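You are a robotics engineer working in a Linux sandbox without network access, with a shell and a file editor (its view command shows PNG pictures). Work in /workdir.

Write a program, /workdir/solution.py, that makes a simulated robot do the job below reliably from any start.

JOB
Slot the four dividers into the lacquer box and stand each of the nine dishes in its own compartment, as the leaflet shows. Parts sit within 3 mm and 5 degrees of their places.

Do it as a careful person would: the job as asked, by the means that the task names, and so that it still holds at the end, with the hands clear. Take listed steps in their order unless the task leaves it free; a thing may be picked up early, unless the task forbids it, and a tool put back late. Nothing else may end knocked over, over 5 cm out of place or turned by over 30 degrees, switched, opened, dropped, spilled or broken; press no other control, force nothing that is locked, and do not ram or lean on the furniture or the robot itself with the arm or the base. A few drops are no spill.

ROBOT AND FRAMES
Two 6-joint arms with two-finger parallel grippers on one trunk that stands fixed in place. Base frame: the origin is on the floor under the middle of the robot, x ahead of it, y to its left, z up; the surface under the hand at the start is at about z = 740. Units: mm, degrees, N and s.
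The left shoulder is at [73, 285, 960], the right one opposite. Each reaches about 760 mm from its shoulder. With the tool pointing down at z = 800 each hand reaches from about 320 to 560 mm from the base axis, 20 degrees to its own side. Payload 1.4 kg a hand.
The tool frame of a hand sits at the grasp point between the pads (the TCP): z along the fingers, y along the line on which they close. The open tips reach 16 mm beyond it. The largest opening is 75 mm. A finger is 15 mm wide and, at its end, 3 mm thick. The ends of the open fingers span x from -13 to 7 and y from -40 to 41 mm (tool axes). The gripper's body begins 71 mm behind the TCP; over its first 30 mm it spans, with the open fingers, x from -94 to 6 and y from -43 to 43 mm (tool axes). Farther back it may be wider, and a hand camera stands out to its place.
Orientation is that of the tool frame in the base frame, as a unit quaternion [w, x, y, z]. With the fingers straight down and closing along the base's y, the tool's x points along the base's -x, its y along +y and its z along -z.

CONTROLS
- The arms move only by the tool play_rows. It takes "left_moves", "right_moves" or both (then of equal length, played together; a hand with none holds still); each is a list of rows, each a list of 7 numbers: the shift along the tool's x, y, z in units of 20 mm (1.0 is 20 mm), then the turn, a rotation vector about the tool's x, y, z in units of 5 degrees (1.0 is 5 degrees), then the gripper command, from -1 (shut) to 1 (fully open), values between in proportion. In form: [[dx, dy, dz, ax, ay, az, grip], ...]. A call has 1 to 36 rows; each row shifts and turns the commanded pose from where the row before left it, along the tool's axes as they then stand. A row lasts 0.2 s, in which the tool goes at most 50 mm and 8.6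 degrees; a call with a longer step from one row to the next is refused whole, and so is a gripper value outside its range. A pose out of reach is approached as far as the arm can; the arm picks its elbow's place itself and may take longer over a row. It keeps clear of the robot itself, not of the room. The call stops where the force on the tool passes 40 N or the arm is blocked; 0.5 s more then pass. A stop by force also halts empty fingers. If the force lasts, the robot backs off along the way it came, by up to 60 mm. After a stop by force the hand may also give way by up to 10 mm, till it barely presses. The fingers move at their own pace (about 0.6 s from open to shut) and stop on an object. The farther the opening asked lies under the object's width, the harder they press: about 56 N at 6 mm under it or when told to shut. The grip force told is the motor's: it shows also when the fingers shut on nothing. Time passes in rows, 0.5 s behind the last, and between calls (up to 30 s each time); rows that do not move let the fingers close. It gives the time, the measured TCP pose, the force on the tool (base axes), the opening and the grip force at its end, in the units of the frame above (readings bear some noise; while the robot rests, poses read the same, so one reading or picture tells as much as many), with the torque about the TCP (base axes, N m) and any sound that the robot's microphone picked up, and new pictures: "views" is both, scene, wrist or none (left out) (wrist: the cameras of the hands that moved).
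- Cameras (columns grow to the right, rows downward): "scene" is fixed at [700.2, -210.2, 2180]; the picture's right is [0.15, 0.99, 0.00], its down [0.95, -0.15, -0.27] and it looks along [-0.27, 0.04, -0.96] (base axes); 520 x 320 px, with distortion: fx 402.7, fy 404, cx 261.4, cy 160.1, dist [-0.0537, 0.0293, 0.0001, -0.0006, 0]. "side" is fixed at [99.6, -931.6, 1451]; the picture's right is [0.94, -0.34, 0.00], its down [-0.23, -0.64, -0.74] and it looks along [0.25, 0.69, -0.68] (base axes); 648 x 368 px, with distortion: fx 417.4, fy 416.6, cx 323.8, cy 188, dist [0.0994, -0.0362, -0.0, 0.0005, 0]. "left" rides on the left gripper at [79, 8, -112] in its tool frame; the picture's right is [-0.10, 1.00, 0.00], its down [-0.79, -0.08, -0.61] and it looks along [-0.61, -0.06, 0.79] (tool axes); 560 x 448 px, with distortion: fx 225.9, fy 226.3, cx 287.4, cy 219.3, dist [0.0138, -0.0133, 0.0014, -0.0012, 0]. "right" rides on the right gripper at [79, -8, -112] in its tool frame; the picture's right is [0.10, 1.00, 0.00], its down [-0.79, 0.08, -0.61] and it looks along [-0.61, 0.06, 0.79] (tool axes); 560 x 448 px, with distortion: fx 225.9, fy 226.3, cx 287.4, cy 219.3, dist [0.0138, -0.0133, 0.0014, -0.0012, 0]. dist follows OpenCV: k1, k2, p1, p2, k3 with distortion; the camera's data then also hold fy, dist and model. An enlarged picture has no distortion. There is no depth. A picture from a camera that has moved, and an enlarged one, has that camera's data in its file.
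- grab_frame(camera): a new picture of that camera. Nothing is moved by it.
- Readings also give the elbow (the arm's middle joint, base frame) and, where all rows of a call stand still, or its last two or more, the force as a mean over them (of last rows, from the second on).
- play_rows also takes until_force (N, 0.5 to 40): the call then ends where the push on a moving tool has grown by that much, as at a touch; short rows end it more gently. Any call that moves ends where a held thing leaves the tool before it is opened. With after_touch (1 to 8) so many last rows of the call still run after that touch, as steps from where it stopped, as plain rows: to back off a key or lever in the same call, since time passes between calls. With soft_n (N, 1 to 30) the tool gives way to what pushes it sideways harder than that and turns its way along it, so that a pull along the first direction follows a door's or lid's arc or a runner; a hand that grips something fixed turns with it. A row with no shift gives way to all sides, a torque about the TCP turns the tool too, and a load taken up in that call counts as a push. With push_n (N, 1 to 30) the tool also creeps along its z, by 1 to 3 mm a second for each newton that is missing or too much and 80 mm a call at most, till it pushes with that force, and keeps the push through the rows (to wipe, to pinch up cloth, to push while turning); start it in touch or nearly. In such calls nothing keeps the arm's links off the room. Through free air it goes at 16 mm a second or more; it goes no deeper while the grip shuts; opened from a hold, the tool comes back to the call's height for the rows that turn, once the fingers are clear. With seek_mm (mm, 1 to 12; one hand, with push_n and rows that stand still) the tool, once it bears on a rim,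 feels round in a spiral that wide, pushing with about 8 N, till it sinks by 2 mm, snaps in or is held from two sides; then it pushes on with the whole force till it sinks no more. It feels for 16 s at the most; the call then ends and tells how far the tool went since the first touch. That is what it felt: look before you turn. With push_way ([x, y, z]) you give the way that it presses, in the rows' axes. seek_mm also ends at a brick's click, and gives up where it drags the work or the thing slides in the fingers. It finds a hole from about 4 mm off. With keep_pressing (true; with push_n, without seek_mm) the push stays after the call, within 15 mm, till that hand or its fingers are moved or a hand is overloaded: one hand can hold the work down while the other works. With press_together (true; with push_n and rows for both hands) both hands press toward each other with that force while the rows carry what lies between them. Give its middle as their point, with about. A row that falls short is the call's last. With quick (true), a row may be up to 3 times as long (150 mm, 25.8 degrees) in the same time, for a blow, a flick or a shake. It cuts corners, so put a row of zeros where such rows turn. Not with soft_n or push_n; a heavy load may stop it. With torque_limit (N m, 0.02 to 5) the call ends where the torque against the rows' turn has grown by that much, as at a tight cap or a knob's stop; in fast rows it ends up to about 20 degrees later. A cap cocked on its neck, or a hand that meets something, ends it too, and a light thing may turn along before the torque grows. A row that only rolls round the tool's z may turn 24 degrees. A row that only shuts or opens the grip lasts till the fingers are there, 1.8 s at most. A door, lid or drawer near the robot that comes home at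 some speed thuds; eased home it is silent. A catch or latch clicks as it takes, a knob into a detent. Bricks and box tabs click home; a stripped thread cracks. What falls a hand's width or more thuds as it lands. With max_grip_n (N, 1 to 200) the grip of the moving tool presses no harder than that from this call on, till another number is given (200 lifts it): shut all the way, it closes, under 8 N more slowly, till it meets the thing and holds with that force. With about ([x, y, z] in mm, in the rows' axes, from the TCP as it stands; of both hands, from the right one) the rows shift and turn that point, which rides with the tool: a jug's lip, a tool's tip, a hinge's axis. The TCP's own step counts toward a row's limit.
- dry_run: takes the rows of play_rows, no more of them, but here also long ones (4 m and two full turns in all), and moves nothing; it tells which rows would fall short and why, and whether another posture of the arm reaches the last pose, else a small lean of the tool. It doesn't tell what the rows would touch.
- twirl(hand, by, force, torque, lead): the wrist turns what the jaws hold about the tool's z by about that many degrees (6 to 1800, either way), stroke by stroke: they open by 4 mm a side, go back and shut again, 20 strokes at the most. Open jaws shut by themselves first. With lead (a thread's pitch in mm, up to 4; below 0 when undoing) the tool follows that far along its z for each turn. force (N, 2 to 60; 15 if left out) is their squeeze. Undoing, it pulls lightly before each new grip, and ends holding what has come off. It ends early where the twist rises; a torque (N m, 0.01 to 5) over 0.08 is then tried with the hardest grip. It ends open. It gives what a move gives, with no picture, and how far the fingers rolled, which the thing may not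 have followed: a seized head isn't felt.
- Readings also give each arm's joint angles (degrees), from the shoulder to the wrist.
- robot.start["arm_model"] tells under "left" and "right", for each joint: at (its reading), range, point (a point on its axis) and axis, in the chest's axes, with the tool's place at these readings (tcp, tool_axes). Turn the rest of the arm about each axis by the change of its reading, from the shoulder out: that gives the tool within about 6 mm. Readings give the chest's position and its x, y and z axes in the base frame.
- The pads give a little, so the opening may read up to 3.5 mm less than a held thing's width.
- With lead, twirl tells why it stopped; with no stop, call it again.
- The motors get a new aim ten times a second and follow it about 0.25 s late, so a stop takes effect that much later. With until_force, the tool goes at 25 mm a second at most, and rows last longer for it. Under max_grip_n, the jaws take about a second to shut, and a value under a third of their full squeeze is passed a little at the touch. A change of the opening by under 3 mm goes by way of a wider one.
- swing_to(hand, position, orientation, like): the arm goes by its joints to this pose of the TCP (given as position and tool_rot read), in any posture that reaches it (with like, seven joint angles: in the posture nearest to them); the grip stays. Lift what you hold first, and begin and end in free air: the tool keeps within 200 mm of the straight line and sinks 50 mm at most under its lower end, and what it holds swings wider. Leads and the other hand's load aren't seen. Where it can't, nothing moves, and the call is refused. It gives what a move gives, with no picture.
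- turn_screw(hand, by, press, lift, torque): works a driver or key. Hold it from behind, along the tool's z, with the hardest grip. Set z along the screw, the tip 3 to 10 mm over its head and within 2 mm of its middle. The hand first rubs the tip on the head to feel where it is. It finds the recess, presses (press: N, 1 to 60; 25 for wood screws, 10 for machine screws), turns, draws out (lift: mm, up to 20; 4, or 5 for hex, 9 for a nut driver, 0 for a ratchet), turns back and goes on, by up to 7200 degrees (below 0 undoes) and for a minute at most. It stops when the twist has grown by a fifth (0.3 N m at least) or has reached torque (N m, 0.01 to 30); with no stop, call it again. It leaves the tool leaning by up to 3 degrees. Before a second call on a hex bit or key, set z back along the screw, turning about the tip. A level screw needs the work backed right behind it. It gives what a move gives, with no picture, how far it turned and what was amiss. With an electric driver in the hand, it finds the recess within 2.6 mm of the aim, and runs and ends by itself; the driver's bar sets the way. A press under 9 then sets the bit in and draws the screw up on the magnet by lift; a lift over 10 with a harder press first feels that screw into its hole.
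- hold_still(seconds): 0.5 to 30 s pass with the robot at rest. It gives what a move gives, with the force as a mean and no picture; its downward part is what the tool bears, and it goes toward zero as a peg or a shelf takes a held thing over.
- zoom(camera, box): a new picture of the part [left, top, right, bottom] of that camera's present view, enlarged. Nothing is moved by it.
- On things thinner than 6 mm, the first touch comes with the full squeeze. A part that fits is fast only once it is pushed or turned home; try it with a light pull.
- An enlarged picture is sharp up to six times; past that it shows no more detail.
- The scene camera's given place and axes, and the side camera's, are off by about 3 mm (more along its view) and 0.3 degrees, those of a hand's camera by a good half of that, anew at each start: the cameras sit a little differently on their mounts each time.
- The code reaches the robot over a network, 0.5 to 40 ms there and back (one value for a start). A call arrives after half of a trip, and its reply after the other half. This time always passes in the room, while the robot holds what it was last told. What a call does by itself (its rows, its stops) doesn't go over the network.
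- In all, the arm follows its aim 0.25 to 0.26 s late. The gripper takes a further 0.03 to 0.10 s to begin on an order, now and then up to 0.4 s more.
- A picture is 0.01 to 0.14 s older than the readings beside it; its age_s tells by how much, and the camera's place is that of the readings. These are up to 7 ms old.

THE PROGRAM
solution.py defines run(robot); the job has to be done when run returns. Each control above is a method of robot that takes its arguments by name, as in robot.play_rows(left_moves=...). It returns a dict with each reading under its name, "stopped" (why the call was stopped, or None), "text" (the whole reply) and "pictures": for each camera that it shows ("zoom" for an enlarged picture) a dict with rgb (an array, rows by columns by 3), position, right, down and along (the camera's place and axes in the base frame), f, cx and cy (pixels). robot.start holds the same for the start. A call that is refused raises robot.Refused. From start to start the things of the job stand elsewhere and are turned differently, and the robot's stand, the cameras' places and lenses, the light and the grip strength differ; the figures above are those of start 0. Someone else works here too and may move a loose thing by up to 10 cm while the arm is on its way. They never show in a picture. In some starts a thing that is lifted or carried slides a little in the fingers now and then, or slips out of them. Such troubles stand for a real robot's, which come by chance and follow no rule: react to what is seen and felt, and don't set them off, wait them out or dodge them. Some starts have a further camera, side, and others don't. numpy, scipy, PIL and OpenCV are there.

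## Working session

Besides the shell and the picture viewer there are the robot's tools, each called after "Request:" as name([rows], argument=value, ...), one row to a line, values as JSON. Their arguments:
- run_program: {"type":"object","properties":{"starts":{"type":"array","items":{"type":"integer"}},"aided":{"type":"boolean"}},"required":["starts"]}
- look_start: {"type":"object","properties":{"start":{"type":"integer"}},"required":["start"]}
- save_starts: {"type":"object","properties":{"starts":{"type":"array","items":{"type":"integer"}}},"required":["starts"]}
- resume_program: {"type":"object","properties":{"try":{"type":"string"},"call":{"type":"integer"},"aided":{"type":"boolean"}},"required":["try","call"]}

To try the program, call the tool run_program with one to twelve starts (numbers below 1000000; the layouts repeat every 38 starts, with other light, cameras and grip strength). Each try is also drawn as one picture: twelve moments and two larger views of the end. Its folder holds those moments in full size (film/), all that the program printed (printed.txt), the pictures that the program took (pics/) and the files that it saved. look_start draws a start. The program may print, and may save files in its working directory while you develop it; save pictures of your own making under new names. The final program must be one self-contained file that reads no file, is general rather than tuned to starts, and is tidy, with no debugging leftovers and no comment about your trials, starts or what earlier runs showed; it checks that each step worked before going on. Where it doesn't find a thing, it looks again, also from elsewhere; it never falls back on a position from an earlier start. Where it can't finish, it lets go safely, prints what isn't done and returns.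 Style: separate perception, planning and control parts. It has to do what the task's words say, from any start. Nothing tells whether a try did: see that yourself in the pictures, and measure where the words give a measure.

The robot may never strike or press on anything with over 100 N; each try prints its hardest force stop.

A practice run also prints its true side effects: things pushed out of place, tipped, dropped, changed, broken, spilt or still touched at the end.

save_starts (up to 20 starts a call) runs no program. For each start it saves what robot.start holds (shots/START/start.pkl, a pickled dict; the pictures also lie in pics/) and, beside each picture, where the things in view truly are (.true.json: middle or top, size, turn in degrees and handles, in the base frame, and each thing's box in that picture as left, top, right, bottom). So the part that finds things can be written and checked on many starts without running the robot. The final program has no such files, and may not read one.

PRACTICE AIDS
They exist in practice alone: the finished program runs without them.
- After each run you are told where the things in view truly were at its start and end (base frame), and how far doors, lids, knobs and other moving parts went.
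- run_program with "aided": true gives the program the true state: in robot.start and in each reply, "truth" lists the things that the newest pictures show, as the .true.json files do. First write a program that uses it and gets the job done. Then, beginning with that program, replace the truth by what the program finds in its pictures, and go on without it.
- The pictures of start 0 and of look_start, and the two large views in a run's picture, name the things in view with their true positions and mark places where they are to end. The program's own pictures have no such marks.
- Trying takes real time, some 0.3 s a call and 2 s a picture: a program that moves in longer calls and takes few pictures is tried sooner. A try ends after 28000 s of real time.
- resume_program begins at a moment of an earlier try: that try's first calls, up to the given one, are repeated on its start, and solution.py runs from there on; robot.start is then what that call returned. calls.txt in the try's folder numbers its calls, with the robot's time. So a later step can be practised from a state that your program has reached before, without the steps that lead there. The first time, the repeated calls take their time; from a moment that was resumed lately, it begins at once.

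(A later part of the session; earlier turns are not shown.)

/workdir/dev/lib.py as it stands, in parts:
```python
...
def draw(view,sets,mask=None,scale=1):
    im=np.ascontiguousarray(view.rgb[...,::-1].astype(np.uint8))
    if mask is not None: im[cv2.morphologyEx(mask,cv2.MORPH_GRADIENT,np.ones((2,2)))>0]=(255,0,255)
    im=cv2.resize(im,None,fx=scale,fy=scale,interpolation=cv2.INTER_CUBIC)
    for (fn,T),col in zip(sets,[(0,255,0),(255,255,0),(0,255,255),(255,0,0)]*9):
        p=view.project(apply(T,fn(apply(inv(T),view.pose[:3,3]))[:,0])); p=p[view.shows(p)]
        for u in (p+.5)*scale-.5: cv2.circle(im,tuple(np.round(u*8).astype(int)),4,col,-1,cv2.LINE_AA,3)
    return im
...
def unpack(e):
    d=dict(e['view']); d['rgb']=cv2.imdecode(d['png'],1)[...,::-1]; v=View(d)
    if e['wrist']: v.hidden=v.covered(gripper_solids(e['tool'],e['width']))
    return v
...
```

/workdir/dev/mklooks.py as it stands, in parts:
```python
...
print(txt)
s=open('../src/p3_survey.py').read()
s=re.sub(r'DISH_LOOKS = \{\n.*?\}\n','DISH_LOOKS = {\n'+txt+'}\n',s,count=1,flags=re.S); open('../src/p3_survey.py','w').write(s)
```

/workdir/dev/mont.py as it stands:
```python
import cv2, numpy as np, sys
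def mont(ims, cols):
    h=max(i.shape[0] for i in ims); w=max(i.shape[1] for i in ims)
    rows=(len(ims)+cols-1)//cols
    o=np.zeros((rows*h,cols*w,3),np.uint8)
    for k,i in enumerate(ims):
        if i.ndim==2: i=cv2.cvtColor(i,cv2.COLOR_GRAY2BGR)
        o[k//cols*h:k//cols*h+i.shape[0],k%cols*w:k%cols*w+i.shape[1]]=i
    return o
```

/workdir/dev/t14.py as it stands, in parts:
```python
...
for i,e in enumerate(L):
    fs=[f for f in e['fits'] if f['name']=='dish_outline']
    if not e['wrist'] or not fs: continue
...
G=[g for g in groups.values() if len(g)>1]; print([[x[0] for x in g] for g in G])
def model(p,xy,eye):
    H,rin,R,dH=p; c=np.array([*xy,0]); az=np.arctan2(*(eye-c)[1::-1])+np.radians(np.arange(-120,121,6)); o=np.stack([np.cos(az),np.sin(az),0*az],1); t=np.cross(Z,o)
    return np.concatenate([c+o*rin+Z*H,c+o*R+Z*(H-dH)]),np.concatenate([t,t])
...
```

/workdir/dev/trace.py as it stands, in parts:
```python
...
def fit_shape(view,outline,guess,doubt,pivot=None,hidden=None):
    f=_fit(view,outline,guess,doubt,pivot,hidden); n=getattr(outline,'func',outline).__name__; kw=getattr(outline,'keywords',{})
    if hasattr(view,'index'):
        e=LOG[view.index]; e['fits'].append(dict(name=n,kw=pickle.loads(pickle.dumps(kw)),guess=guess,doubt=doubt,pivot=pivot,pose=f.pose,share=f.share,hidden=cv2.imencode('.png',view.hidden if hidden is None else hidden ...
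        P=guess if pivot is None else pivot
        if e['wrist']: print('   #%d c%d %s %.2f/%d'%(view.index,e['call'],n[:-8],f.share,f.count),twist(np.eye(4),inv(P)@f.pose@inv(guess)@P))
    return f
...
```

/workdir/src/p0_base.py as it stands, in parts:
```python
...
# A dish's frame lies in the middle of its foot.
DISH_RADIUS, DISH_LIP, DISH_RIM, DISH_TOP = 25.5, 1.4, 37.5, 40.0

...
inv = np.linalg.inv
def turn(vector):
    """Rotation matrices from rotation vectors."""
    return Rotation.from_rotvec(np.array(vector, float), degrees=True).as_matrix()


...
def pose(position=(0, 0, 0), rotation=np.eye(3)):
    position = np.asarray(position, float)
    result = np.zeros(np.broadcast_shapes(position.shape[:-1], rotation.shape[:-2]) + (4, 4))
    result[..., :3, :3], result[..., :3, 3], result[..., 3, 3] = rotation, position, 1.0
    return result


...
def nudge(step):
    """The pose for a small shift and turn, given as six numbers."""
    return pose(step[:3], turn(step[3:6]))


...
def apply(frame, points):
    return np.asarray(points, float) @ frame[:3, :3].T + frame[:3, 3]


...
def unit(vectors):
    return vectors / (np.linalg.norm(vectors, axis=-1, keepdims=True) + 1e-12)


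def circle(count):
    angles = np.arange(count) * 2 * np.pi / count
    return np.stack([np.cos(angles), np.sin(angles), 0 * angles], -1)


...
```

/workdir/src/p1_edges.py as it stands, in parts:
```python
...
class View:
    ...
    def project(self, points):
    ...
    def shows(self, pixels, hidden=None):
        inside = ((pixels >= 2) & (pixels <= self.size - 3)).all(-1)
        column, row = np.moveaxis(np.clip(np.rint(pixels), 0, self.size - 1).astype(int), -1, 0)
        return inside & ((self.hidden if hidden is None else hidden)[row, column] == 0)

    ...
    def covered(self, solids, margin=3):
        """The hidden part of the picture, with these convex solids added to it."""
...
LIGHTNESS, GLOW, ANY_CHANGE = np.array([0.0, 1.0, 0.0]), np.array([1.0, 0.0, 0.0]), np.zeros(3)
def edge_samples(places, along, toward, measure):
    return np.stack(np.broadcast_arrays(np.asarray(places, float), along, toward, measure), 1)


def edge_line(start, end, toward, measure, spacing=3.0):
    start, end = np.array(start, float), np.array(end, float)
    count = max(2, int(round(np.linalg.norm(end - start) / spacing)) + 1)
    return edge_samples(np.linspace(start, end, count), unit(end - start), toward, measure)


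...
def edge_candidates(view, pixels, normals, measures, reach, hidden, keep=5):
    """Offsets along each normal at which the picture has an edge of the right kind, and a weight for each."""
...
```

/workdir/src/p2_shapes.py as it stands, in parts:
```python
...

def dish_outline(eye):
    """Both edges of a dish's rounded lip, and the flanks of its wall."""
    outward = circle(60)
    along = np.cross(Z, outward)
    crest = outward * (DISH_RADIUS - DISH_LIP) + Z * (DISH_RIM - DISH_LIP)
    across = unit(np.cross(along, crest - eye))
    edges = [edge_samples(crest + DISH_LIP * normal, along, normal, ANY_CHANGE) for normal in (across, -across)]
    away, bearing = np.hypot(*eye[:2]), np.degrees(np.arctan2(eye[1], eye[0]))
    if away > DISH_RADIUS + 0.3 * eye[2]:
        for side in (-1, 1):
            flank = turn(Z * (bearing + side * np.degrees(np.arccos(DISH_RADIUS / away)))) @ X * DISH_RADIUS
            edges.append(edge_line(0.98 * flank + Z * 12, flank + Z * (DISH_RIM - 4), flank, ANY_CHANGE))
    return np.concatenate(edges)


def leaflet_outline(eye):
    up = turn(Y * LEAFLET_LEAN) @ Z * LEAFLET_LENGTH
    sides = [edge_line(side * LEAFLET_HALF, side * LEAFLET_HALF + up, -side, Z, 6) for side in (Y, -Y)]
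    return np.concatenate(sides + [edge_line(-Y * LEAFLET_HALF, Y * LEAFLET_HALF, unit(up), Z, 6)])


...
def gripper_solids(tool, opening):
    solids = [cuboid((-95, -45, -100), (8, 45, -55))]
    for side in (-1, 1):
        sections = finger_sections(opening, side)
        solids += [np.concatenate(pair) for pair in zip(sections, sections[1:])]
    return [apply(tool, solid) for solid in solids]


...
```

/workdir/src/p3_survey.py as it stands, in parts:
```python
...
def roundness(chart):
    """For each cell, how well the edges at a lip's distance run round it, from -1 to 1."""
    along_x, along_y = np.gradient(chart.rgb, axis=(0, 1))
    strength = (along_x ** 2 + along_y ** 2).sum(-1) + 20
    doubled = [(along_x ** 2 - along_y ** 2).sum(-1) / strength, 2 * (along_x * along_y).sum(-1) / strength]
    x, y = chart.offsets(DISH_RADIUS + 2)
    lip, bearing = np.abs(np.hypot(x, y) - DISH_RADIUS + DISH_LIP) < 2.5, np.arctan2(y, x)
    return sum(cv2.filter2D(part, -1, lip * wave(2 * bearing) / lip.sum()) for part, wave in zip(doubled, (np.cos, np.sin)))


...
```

View /workdir/dev/a.png

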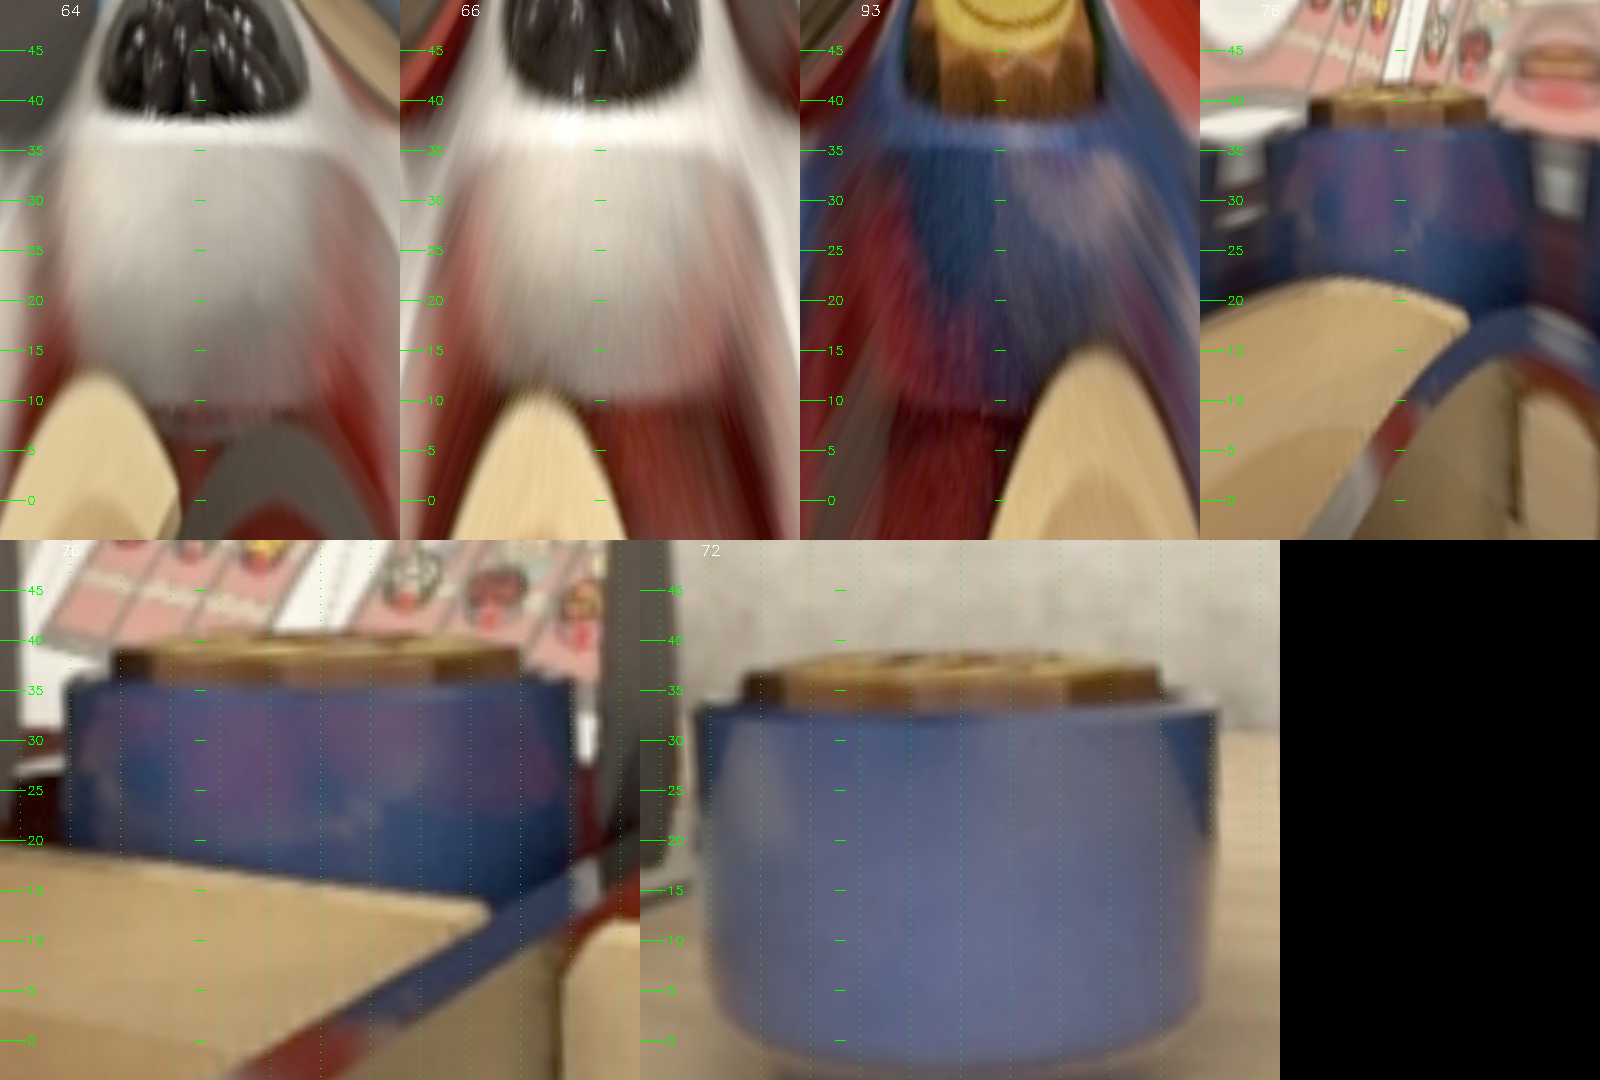

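```bash
cd /workdir; python3 - <<'E'
f='src/p2_shapes.py'; s=open(f).read()
i=s.index('def dish_outline'); j=s.index('def leaflet_outline')
s=s[:i]+'''def dish_outline(eye, sunk=False):
    """Both edges of a dish's rim, as far as the food leaves them free, and its silhouette unless it is sunk in the box."""
    outward = circle(72)
    along, ahead = np.cross(Z, outward), outward @ eye

    def arc(radius, height, shown):
        return edge_samples(outward * radius + Z * height, along, outward - Z, ANY_CHANGE)[shown]

    steepness = (eye[2] - DISH_RIM) / (np.hypot(*eye[:2]) + 1)
    behind = -ahead / (np.hypot(*eye[:2]) + 1)
    edges = [arc(DISH_RADIUS, DISH_RIM, behind < 0.6 * steepness), arc(DISH_MOUTH, DISH_RIM, behind < 0.4 * steepness - 0.1)]
    (hip_radius, hip_height), (foot_radius, foot_height) = DISH_HIP, DISH_FOOT
    if not sunk:
        foot = outward * foot_radius + Z * foot_height
        past_hip = np.linalg.norm((foot + (eye - foot) * (hip_height - foot_height) / (eye[2] - foot_height))[:, :2], axis=1)
        edges += [arc(*DISH_HIP, ahead > DISH_RADIUS + 0.2 * eye[2]), arc(*DISH_FOOT, (past_hip > hip_radius + 1) & (behind < -0.3))]
    if steepness < 1.7:
        for side in (-1, 1):
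            flank = turn(Z * side * np.degrees(np.arccos(DISH_RADIUS / np.hypot(*eye[:2])))) @ unit(eye * [1, 1, 0])
            top, hip = flank * DISH_RADIUS + Z * DISH_RIM, flank * hip_radius + Z * hip_height
            edges.append(edge_line(top, (top + hip) / 2 if sunk else hip, flank, ANY_CHANGE, 2.2)[1:])
    return np.concatenate(edges)


'''+s[j:]
open(f,'w').write(s)
f='src/p0_base.py'; s=open(f).read()
s=s.replace('''DISH_RADIUS, DISH_LIP, DISH_RIM, DISH_TOP = 25.5, 1.4, 37.5, 40.0''','''DISH_RADIUS, DISH_MOUTH, DISH_RIM, DISH_TOP = 25.3, 22.8, 36.4, 40.0
DISH_HIP, DISH_FOOT = (24.0, 7.5), (19.0, 0.2)      # radius and height of the wall's lower edge and of the foot ring''')
open(f,'w').write(s)
f='src/p3_survey.py'; s=open(f).read()
s=s.replace("np.hypot(x, y) - DISH_RADIUS + DISH_LIP","np.hypot(x, y) - (DISH_RADIUS + DISH_MOUTH) / 2"); open(f,'w').write(s)
E
cd dev; cat > t16.py <<'E'
exec(open('t14.py').read().split('def model')[0])
import lib
S=[(i,v,pose([*xy,7]),True,np.array([.45,.45,.2,.2,.2,.01])) for g in G for i,v,xy in g]
for i,e in enumerate(L):
    fs=[f for f in e['fits'] if f['name']=='dish_outline']
    if e['wrist'] and fs and (i in(58,59,71,72) or e['held'] is not None and fs[0]['pose'][2,3]>780):
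        v=unpack(e); v.hidden*=0; v.hidden=v.covered(gripper_solids(e['tool'],e['width']+3),1)
        f=fit_shape(v,dish_outline,fs[0]['guess'],[3,3,3,2,2,.01]); S.append((i,v,f.pose,False,np.array([3,3,3,2,2,.01])))
def setp(p): lib.DISH_RADIUS,lib.DISH_MOUTH,lib.DISH_RIM=p[:3]; lib.DISH_HIP=tuple(p[3:5]); lib.DISH_FOOT=(p[5],0.2)
p=np.array([25.3,22.8,36.4,24,7.5,19]); st=np.zeros((len(S),6))
for it in range(10):
    setp(p); Hs=np.eye(6)/4; gs=np.zeros(6); res=[]; sh=[]
    for k,(i,v,P,sunk,d) in enumerate(S):
        T=P@nudge(st[k]*d); E=dish_outline(apply(inv(T),v.pose[:3,3]),sunk); E=E[v.shows(v.project(apply(T,E[:,0])))]; Q=E[:,0]
        px=v.project(apply(T,Q)); n=unit(v.project(apply(T,Q+.1*E[:,1]))-px)[:,::-1]*[1,-1]
        off,w=edge_candidates(v,px,n,E[:,3],3,None); sc=w*np.exp(-.5*(off/(1.3 if it<4 else .8))**2); b=sc.argmax(1); r=np.arange(len(b)); off=off[r,b]; w=sc[r,b]
        dn=lambda T2,Q2:((v.project(apply(T2,Q2))-px)*n).sum(1)/.01
        J=np.stack([dn(P@nudge((st[k]+.01*a)*d),Q) for a in np.eye(6)],1); o=unit(Q*[1,1,0]); rad=np.hypot(Q[:,0],Q[:,1]); dr,dz=dn(T,Q+.01*o),dn(T,Q+.01*Z)
        foot=Q[:,2]<1; inner=np.isclose(rad,p[1])&(Q[:,2]>30); t=np.clip((Q[:,2]-p[4])/(p[2]-p[4]),0,1); wall=~foot&~inner
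        K=np.stack([dr*t*wall,dr*inner,dz*(t>.999),dr*(1-t)*wall,dz*(t<.001)*wall,dr*foot],1); W=w[:,None]
        A=inv(J.T@(W*J)+np.eye(6)); B=J.T@(W*K); g=J.T@(w*off)-st[k]
        Hs+=K.T@(W*K)-B.T@A@B; gs+=K.T@(w*off)-B.T@A@g; res.append((A,B,g)); sh.append(np.mean(w>.2))
    dp=np.linalg.solve(Hs,gs); p+=dp
    for k,(A,B,g) in enumerate(res): st[k]+=A@(g-B@dp)
    if it%3==0: print(p,np.mean(sh))
print(np.sqrt(np.diag(inv(Hs)))); print(np.array(sh)); setp(p); ims=[]
for k,(i,v,P,sunk,d) in enumerate(S):
    if i in (58,60,67,94,71,72,73,93):
        T=P@nudge(st[k]*d); im=draw(v,[(partial(dish_outline,sunk=sunk),T)],None,3.3); c=v.project(apply(T,Z*22))*3.3; ims.append(cv2.getRectSubPix(im,(400,400),tuple(map(float,c)))[::-1,::-1].copy())
cv2.imwrite('a.png',mont(ims,4))
E
python3 t16.py | tail -12
```

```text
[[64, 65, 66], [76, 77, 78, 79], [83, 84, 85, 86], [91, 92, 93], [98, 99, 100, 101], [105, 106, 107], [111, 112, 113, 114], [119, 120, 121], [125, 126, 127, 128], [133, 134, 135], [140, 141, 142, 143]]
[25.71 22.88 36.3  24.09  7.73 18.81] 0.9677527785851677
[25.92 22.96 36.33 24.32  7.92 18.92] 0.9858085922453661
[25.92 22.96 36.29 24.41  8.07 18.98] 0.9571906919541217
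[25.92 22.96 36.28 24.42  8.1  18.99] 0.9575130923008002
[0.03 0.03 0.07 0.08 0.12 0.18]
[1.   1.   1.   0.87 0.96 0.92 0.97 0.89 0.98 0.99 0.99 0.97 0.97 0.98 0.99 0.97 0.96 0.98 0.96 1.   0.96 0.96 0.99 0.94 0.98 0.95 1.   0.99 0.97 0.98 0.99 1.   0.98 0.99 0.95
 0.96 0.99 0.96 0.97 0.98 0.89 0.93 0.96 0.91 0.9  0.87 0.94 0.93 0.94 0.93 0.89 0.92 0.93 0.94 0.97 0.95]
```

View /workdir/dev/a.png

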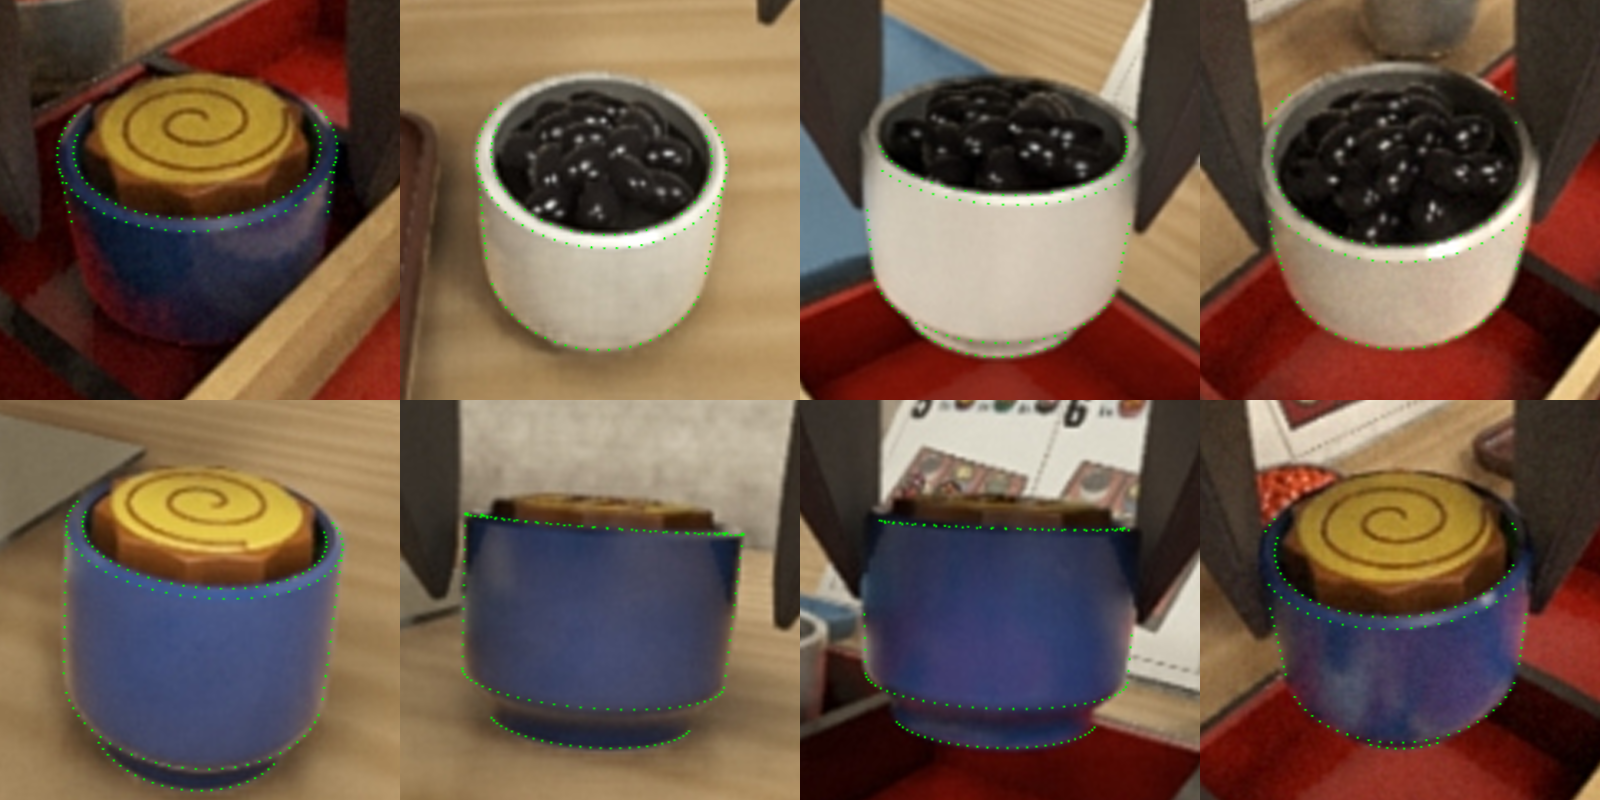

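```bash
cd /workdir && ls && ls src dev runs && wc -l src/*.py && cat src/p0_base.py
```

```text
dev
pics
runs
shots
solution.py
src
start0
dev:
a.png
b.png
base0.py
build.py
cache
crop.py
exp.py
exp1.py
exp2.py
exp_fine.py
g1.py
g2.py
g3.py
g4.py
k.py
kin0.py
lib.py
m0.png
m12.png
m24.png
m36.png
mklooks.py
mont.py
poses3.pkl
show.py
t1.py
t10.py
t11.py
t12.py
t13.py
t14.py
t15.py
t16.py
t2.py
t3.py
t4.py
t5.py
t6.py
t7.py
t8.py
t9.py
trace.py
util.py
view0.py

runs:
003_start2
004_start2
005_start2
006_start3
007_start3
008_start0
008_start15
009_start3
009_start7
010_start12
010_start17
010_start22
010_start24
010_start28
010_start34
010_start6
010_start7
011_start3
012_start3
013_start3
014_start3
015_start12
015_start3
015_start7
016_start12
016_start3
016_start7

src:
p0_base.py
p1_edges.py
p2_shapes.py
p3_survey.py
p4_plan.py
p5_arm.py
p6_job.py
  153 src/p0_base.py
  162 src/p1_edges.py
  119 src/p2_shapes.py
  218 src/p3_survey.py
  320 src/p4_plan.py
  169 src/p5_arm.py
  367 src/p6_job.py
 1508 total
"""Fill the New Year box: four dividers into their slots, then nine dishes into their compartments.

The fixed camera gives the layout of the table. The hand cameras give the true pose of the hand, the box and
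the held part, by fitting the known shapes to edges in the picture, and every fine move is closed over them.
Lengths are in mm, angles in degrees, poses are 4 x 4 matrices.
"""
import itertools
from dataclasses import dataclass, field
from functools import partial

import cv2
import numpy as np
from scipy.optimize import least_squares
from scipy.sparse.csgraph import dijkstra
from scipy.spatial.transform import Rotation

# ======================================================================================================
# The parts, the robot and plain geometry
# ======================================================================================================

TABLE_Z, TRAY_Z, TRAY_RIM_Z = 740.0, 744.0, 753.0
WORK_AREA = ((60, -800), (980, 720))

# The box's frame lies in the middle of its underside, with x toward the back row.
BOX_OUTER, BOX_INNER, BOX_LINER = 122.55, 119.2, 115.7
BOX_TOP, BOX_FLOOR = 30.0, 7.0
SLOT_AT, SLOT_HALF = 39.5, 2.8

# A divider's frame lies in the middle of its lower edge, with x along it.
BAR_HALF, BAR_SIDE, BAR_TOP = 118.5, 2.5, 23.0
NOTCH_MOUTH = 4.9
BAR_CLIP = ((78, -7, 0), (100, 7, 9))       # the tray holds each end in such a clip

# A dish's frame lies in the middle of its foot.
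DISH_RADIUS, DISH_MOUTH, DISH_RIM, DISH_TOP = 25.3, 22.8, 36.4, 40.0
DISH_HIP, DISH_FOOT = (24.0, 7.5), (19.0, 0.2)      # radius and height of the wall's lower edge and of the foot ring

# The leaflet's frame lies in the middle of its lower edge, with x toward its back.
LEAFLET_HALF, LEAFLET_LENGTH, LEAFLET_LEAN = 210.0, 297.0, 27.0

# The arm: first axis, shoulder offset, upper arm, forearm (with its crank), wrist link and wrist centre to TCP.
ARM_ROOT = {"left": np.array([60.0, 300.0, 960.0]), "right": np.array([60.0, -300.0, 960.0])}
SHOULDER, UPPER_ARM, FOREARM, CRANK, WRIST = 20.0, 264.0, 252.24, 13.76, 74.0
WRIST_TO_TCP = np.array([44.0, 0.0, 166.33])
JOINT_MIN = np.array([-148.0, -88.0, CRANK, -88.0, -88.0, -118.0])
JOINT_MAX = np.array([148.0, 118.0, 175.0, 88.0, 88.0, 118.0])
TOOL_DOWN = np.diag([-1.0, 1.0, -1.0])
FULL_OPENING = 75.0
ARM_PLATE = ((-65, -420, 833), (165, 420, 893))

# A finger in sections, from its tip up: z, least x and thickness. Its edge toward the camera is straight.
FINGER = np.array([[16, -6, 3], [0, -22, 6], [-20, -45, 12], [-45, -95, 21], [-57, -95, 24]], float)
FINGER_FRONT = 6.5

X, Y, Z = np.eye(3)
inv = np.linalg.inv


def turn(vector):
    """Rotation matrices from rotation vectors."""
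    return Rotation.from_rotvec(np.array(vector, float), degrees=True).as_matrix()


def turn_of(matrix):
    """The rotation vector of a rotation or a pose."""
    return Rotation.from_matrix(np.array(matrix[..., :3, :3])).as_rotvec(degrees=True)


def pose(position=(0, 0, 0), rotation=np.eye(3)):
    position = np.asarray(position, float)
    result = np.zeros(np.broadcast_shapes(position.shape[:-1], rotation.shape[:-2]) + (4, 4))
    result[..., :3, :3], result[..., :3, 3], result[..., 3, 3] = rotation, position, 1.0
    return result


def level_pose(position, yaw):
    return pose(position, turn(Z * yaw))


def nudge(step):
    """The pose for a small shift and turn, given as six numbers."""
    return pose(step[:3], turn(step[3:6]))


def raised(frame, height):
    return pose(Z * height) @ frame


def apply(frame, points):
    return np.asarray(points, float) @ frame[:3, :3].T + frame[:3, 3]


def wrap(angle, period=360.0):
    return (angle + period / 2) % period - period / 2


def yaw_of(frame):
    return np.degrees(np.arctan2(frame[..., 1, 0], frame[..., 0, 0]))


def tilt_of(frame):
    return np.degrees(np.arccos(np.clip(frame[2, 2], -1, 1)))


def distance(first, second):
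    return np.linalg.norm((first - second)[:3, 3])


def unit(vectors):
    return vectors / (np.linalg.norm(vectors, axis=-1, keepdims=True) + 1e-12)


def circle(count):
    angles = np.arange(count) * 2 * np.pi / count
    return np.stack([np.cos(angles), np.sin(angles), 0 * angles], -1)


def forward(side, joints):
    """The tool's pose for the joints: swing, shoulder, elbow, wrist pitch, wrist side, roll."""
    swing, shoulder, elbow, pitch, sideways, roll = joints
    links = np.radians([shoulder, shoulder + elbow - CRANK, shoulder + elbow + pitch])
    lengths = np.array([UPPER_ARM, FOREARM, WRIST])
    plane, nod, tip, spin = turn([Z * swing, Y * (shoulder + elbow + pitch - 180), X * sideways, Z * roll])
    wrist = ARM_ROOT[side] + plane @ [SHOULDER + lengths @ np.sin(links), 0, lengths @ np.cos(links)]
    rotation = plane @ nod @ tip @ spin @ TOOL_DOWN
    return pose(wrist + rotation @ WRIST_TO_TCP, rotation)


def inverse(side, tool):
    """The joints for one or many tool poses; NaN where the arm is too short."""
    wrist = tool[..., :3, 3] - tool[..., :3, :3] @ WRIST_TO_TCP - ARM_ROOT[side]
    swing = np.arctan2(wrist[..., 1], wrist[..., 0])
    hand = turn(-np.degrees(swing)[..., None] * Z) @ tool[..., :3, :3] @ TOOL_DOWN
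    nod = np.arctan2(hand[..., 0, 2], hand[..., 2, 2])
    sideways = -np.arcsin(np.clip(hand[..., 1, 2], -1, 1))
    roll = np.arctan2(hand[..., 1, 0], hand[..., 1, 1])
    out = np.hypot(wrist[..., 0], wrist[..., 1]) - SHOULDER + WRIST * np.sin(nod)
    up = wrist[..., 2] + WRIST * np.cos(nod)
    cosine = (out ** 2 + up ** 2 - UPPER_ARM ** 2 - FOREARM ** 2) / (2 * UPPER_ARM * FOREARM)
    bend = np.arccos(np.where(np.abs(cosine) <= 1, cosine, np.nan))
    shoulder = np.arctan2(out, up) - np.arctan2(FOREARM * np.sin(bend), UPPER_ARM + FOREARM * np.cos(bend))
    elbow = bend + np.radians(CRANK)
    return np.degrees(np.stack([swing, shoulder, elbow, nod - shoulder - elbow + np.pi, sideways, roll], -1))


def twist(start, end):
    """The shift and the turn, in base axes, that lead from one pose to another."""
    return np.concatenate([end[:3, 3] - start[:3, 3], turn_of(end[:3, :3] @ start[:3, :3].T)])


def joint_jacobian(place, joints):
    here = place(joints)
    return np.stack([twist(here, place(joints + 0.01 * axis)) for axis in np.eye(6)], 1) / 0.01
```

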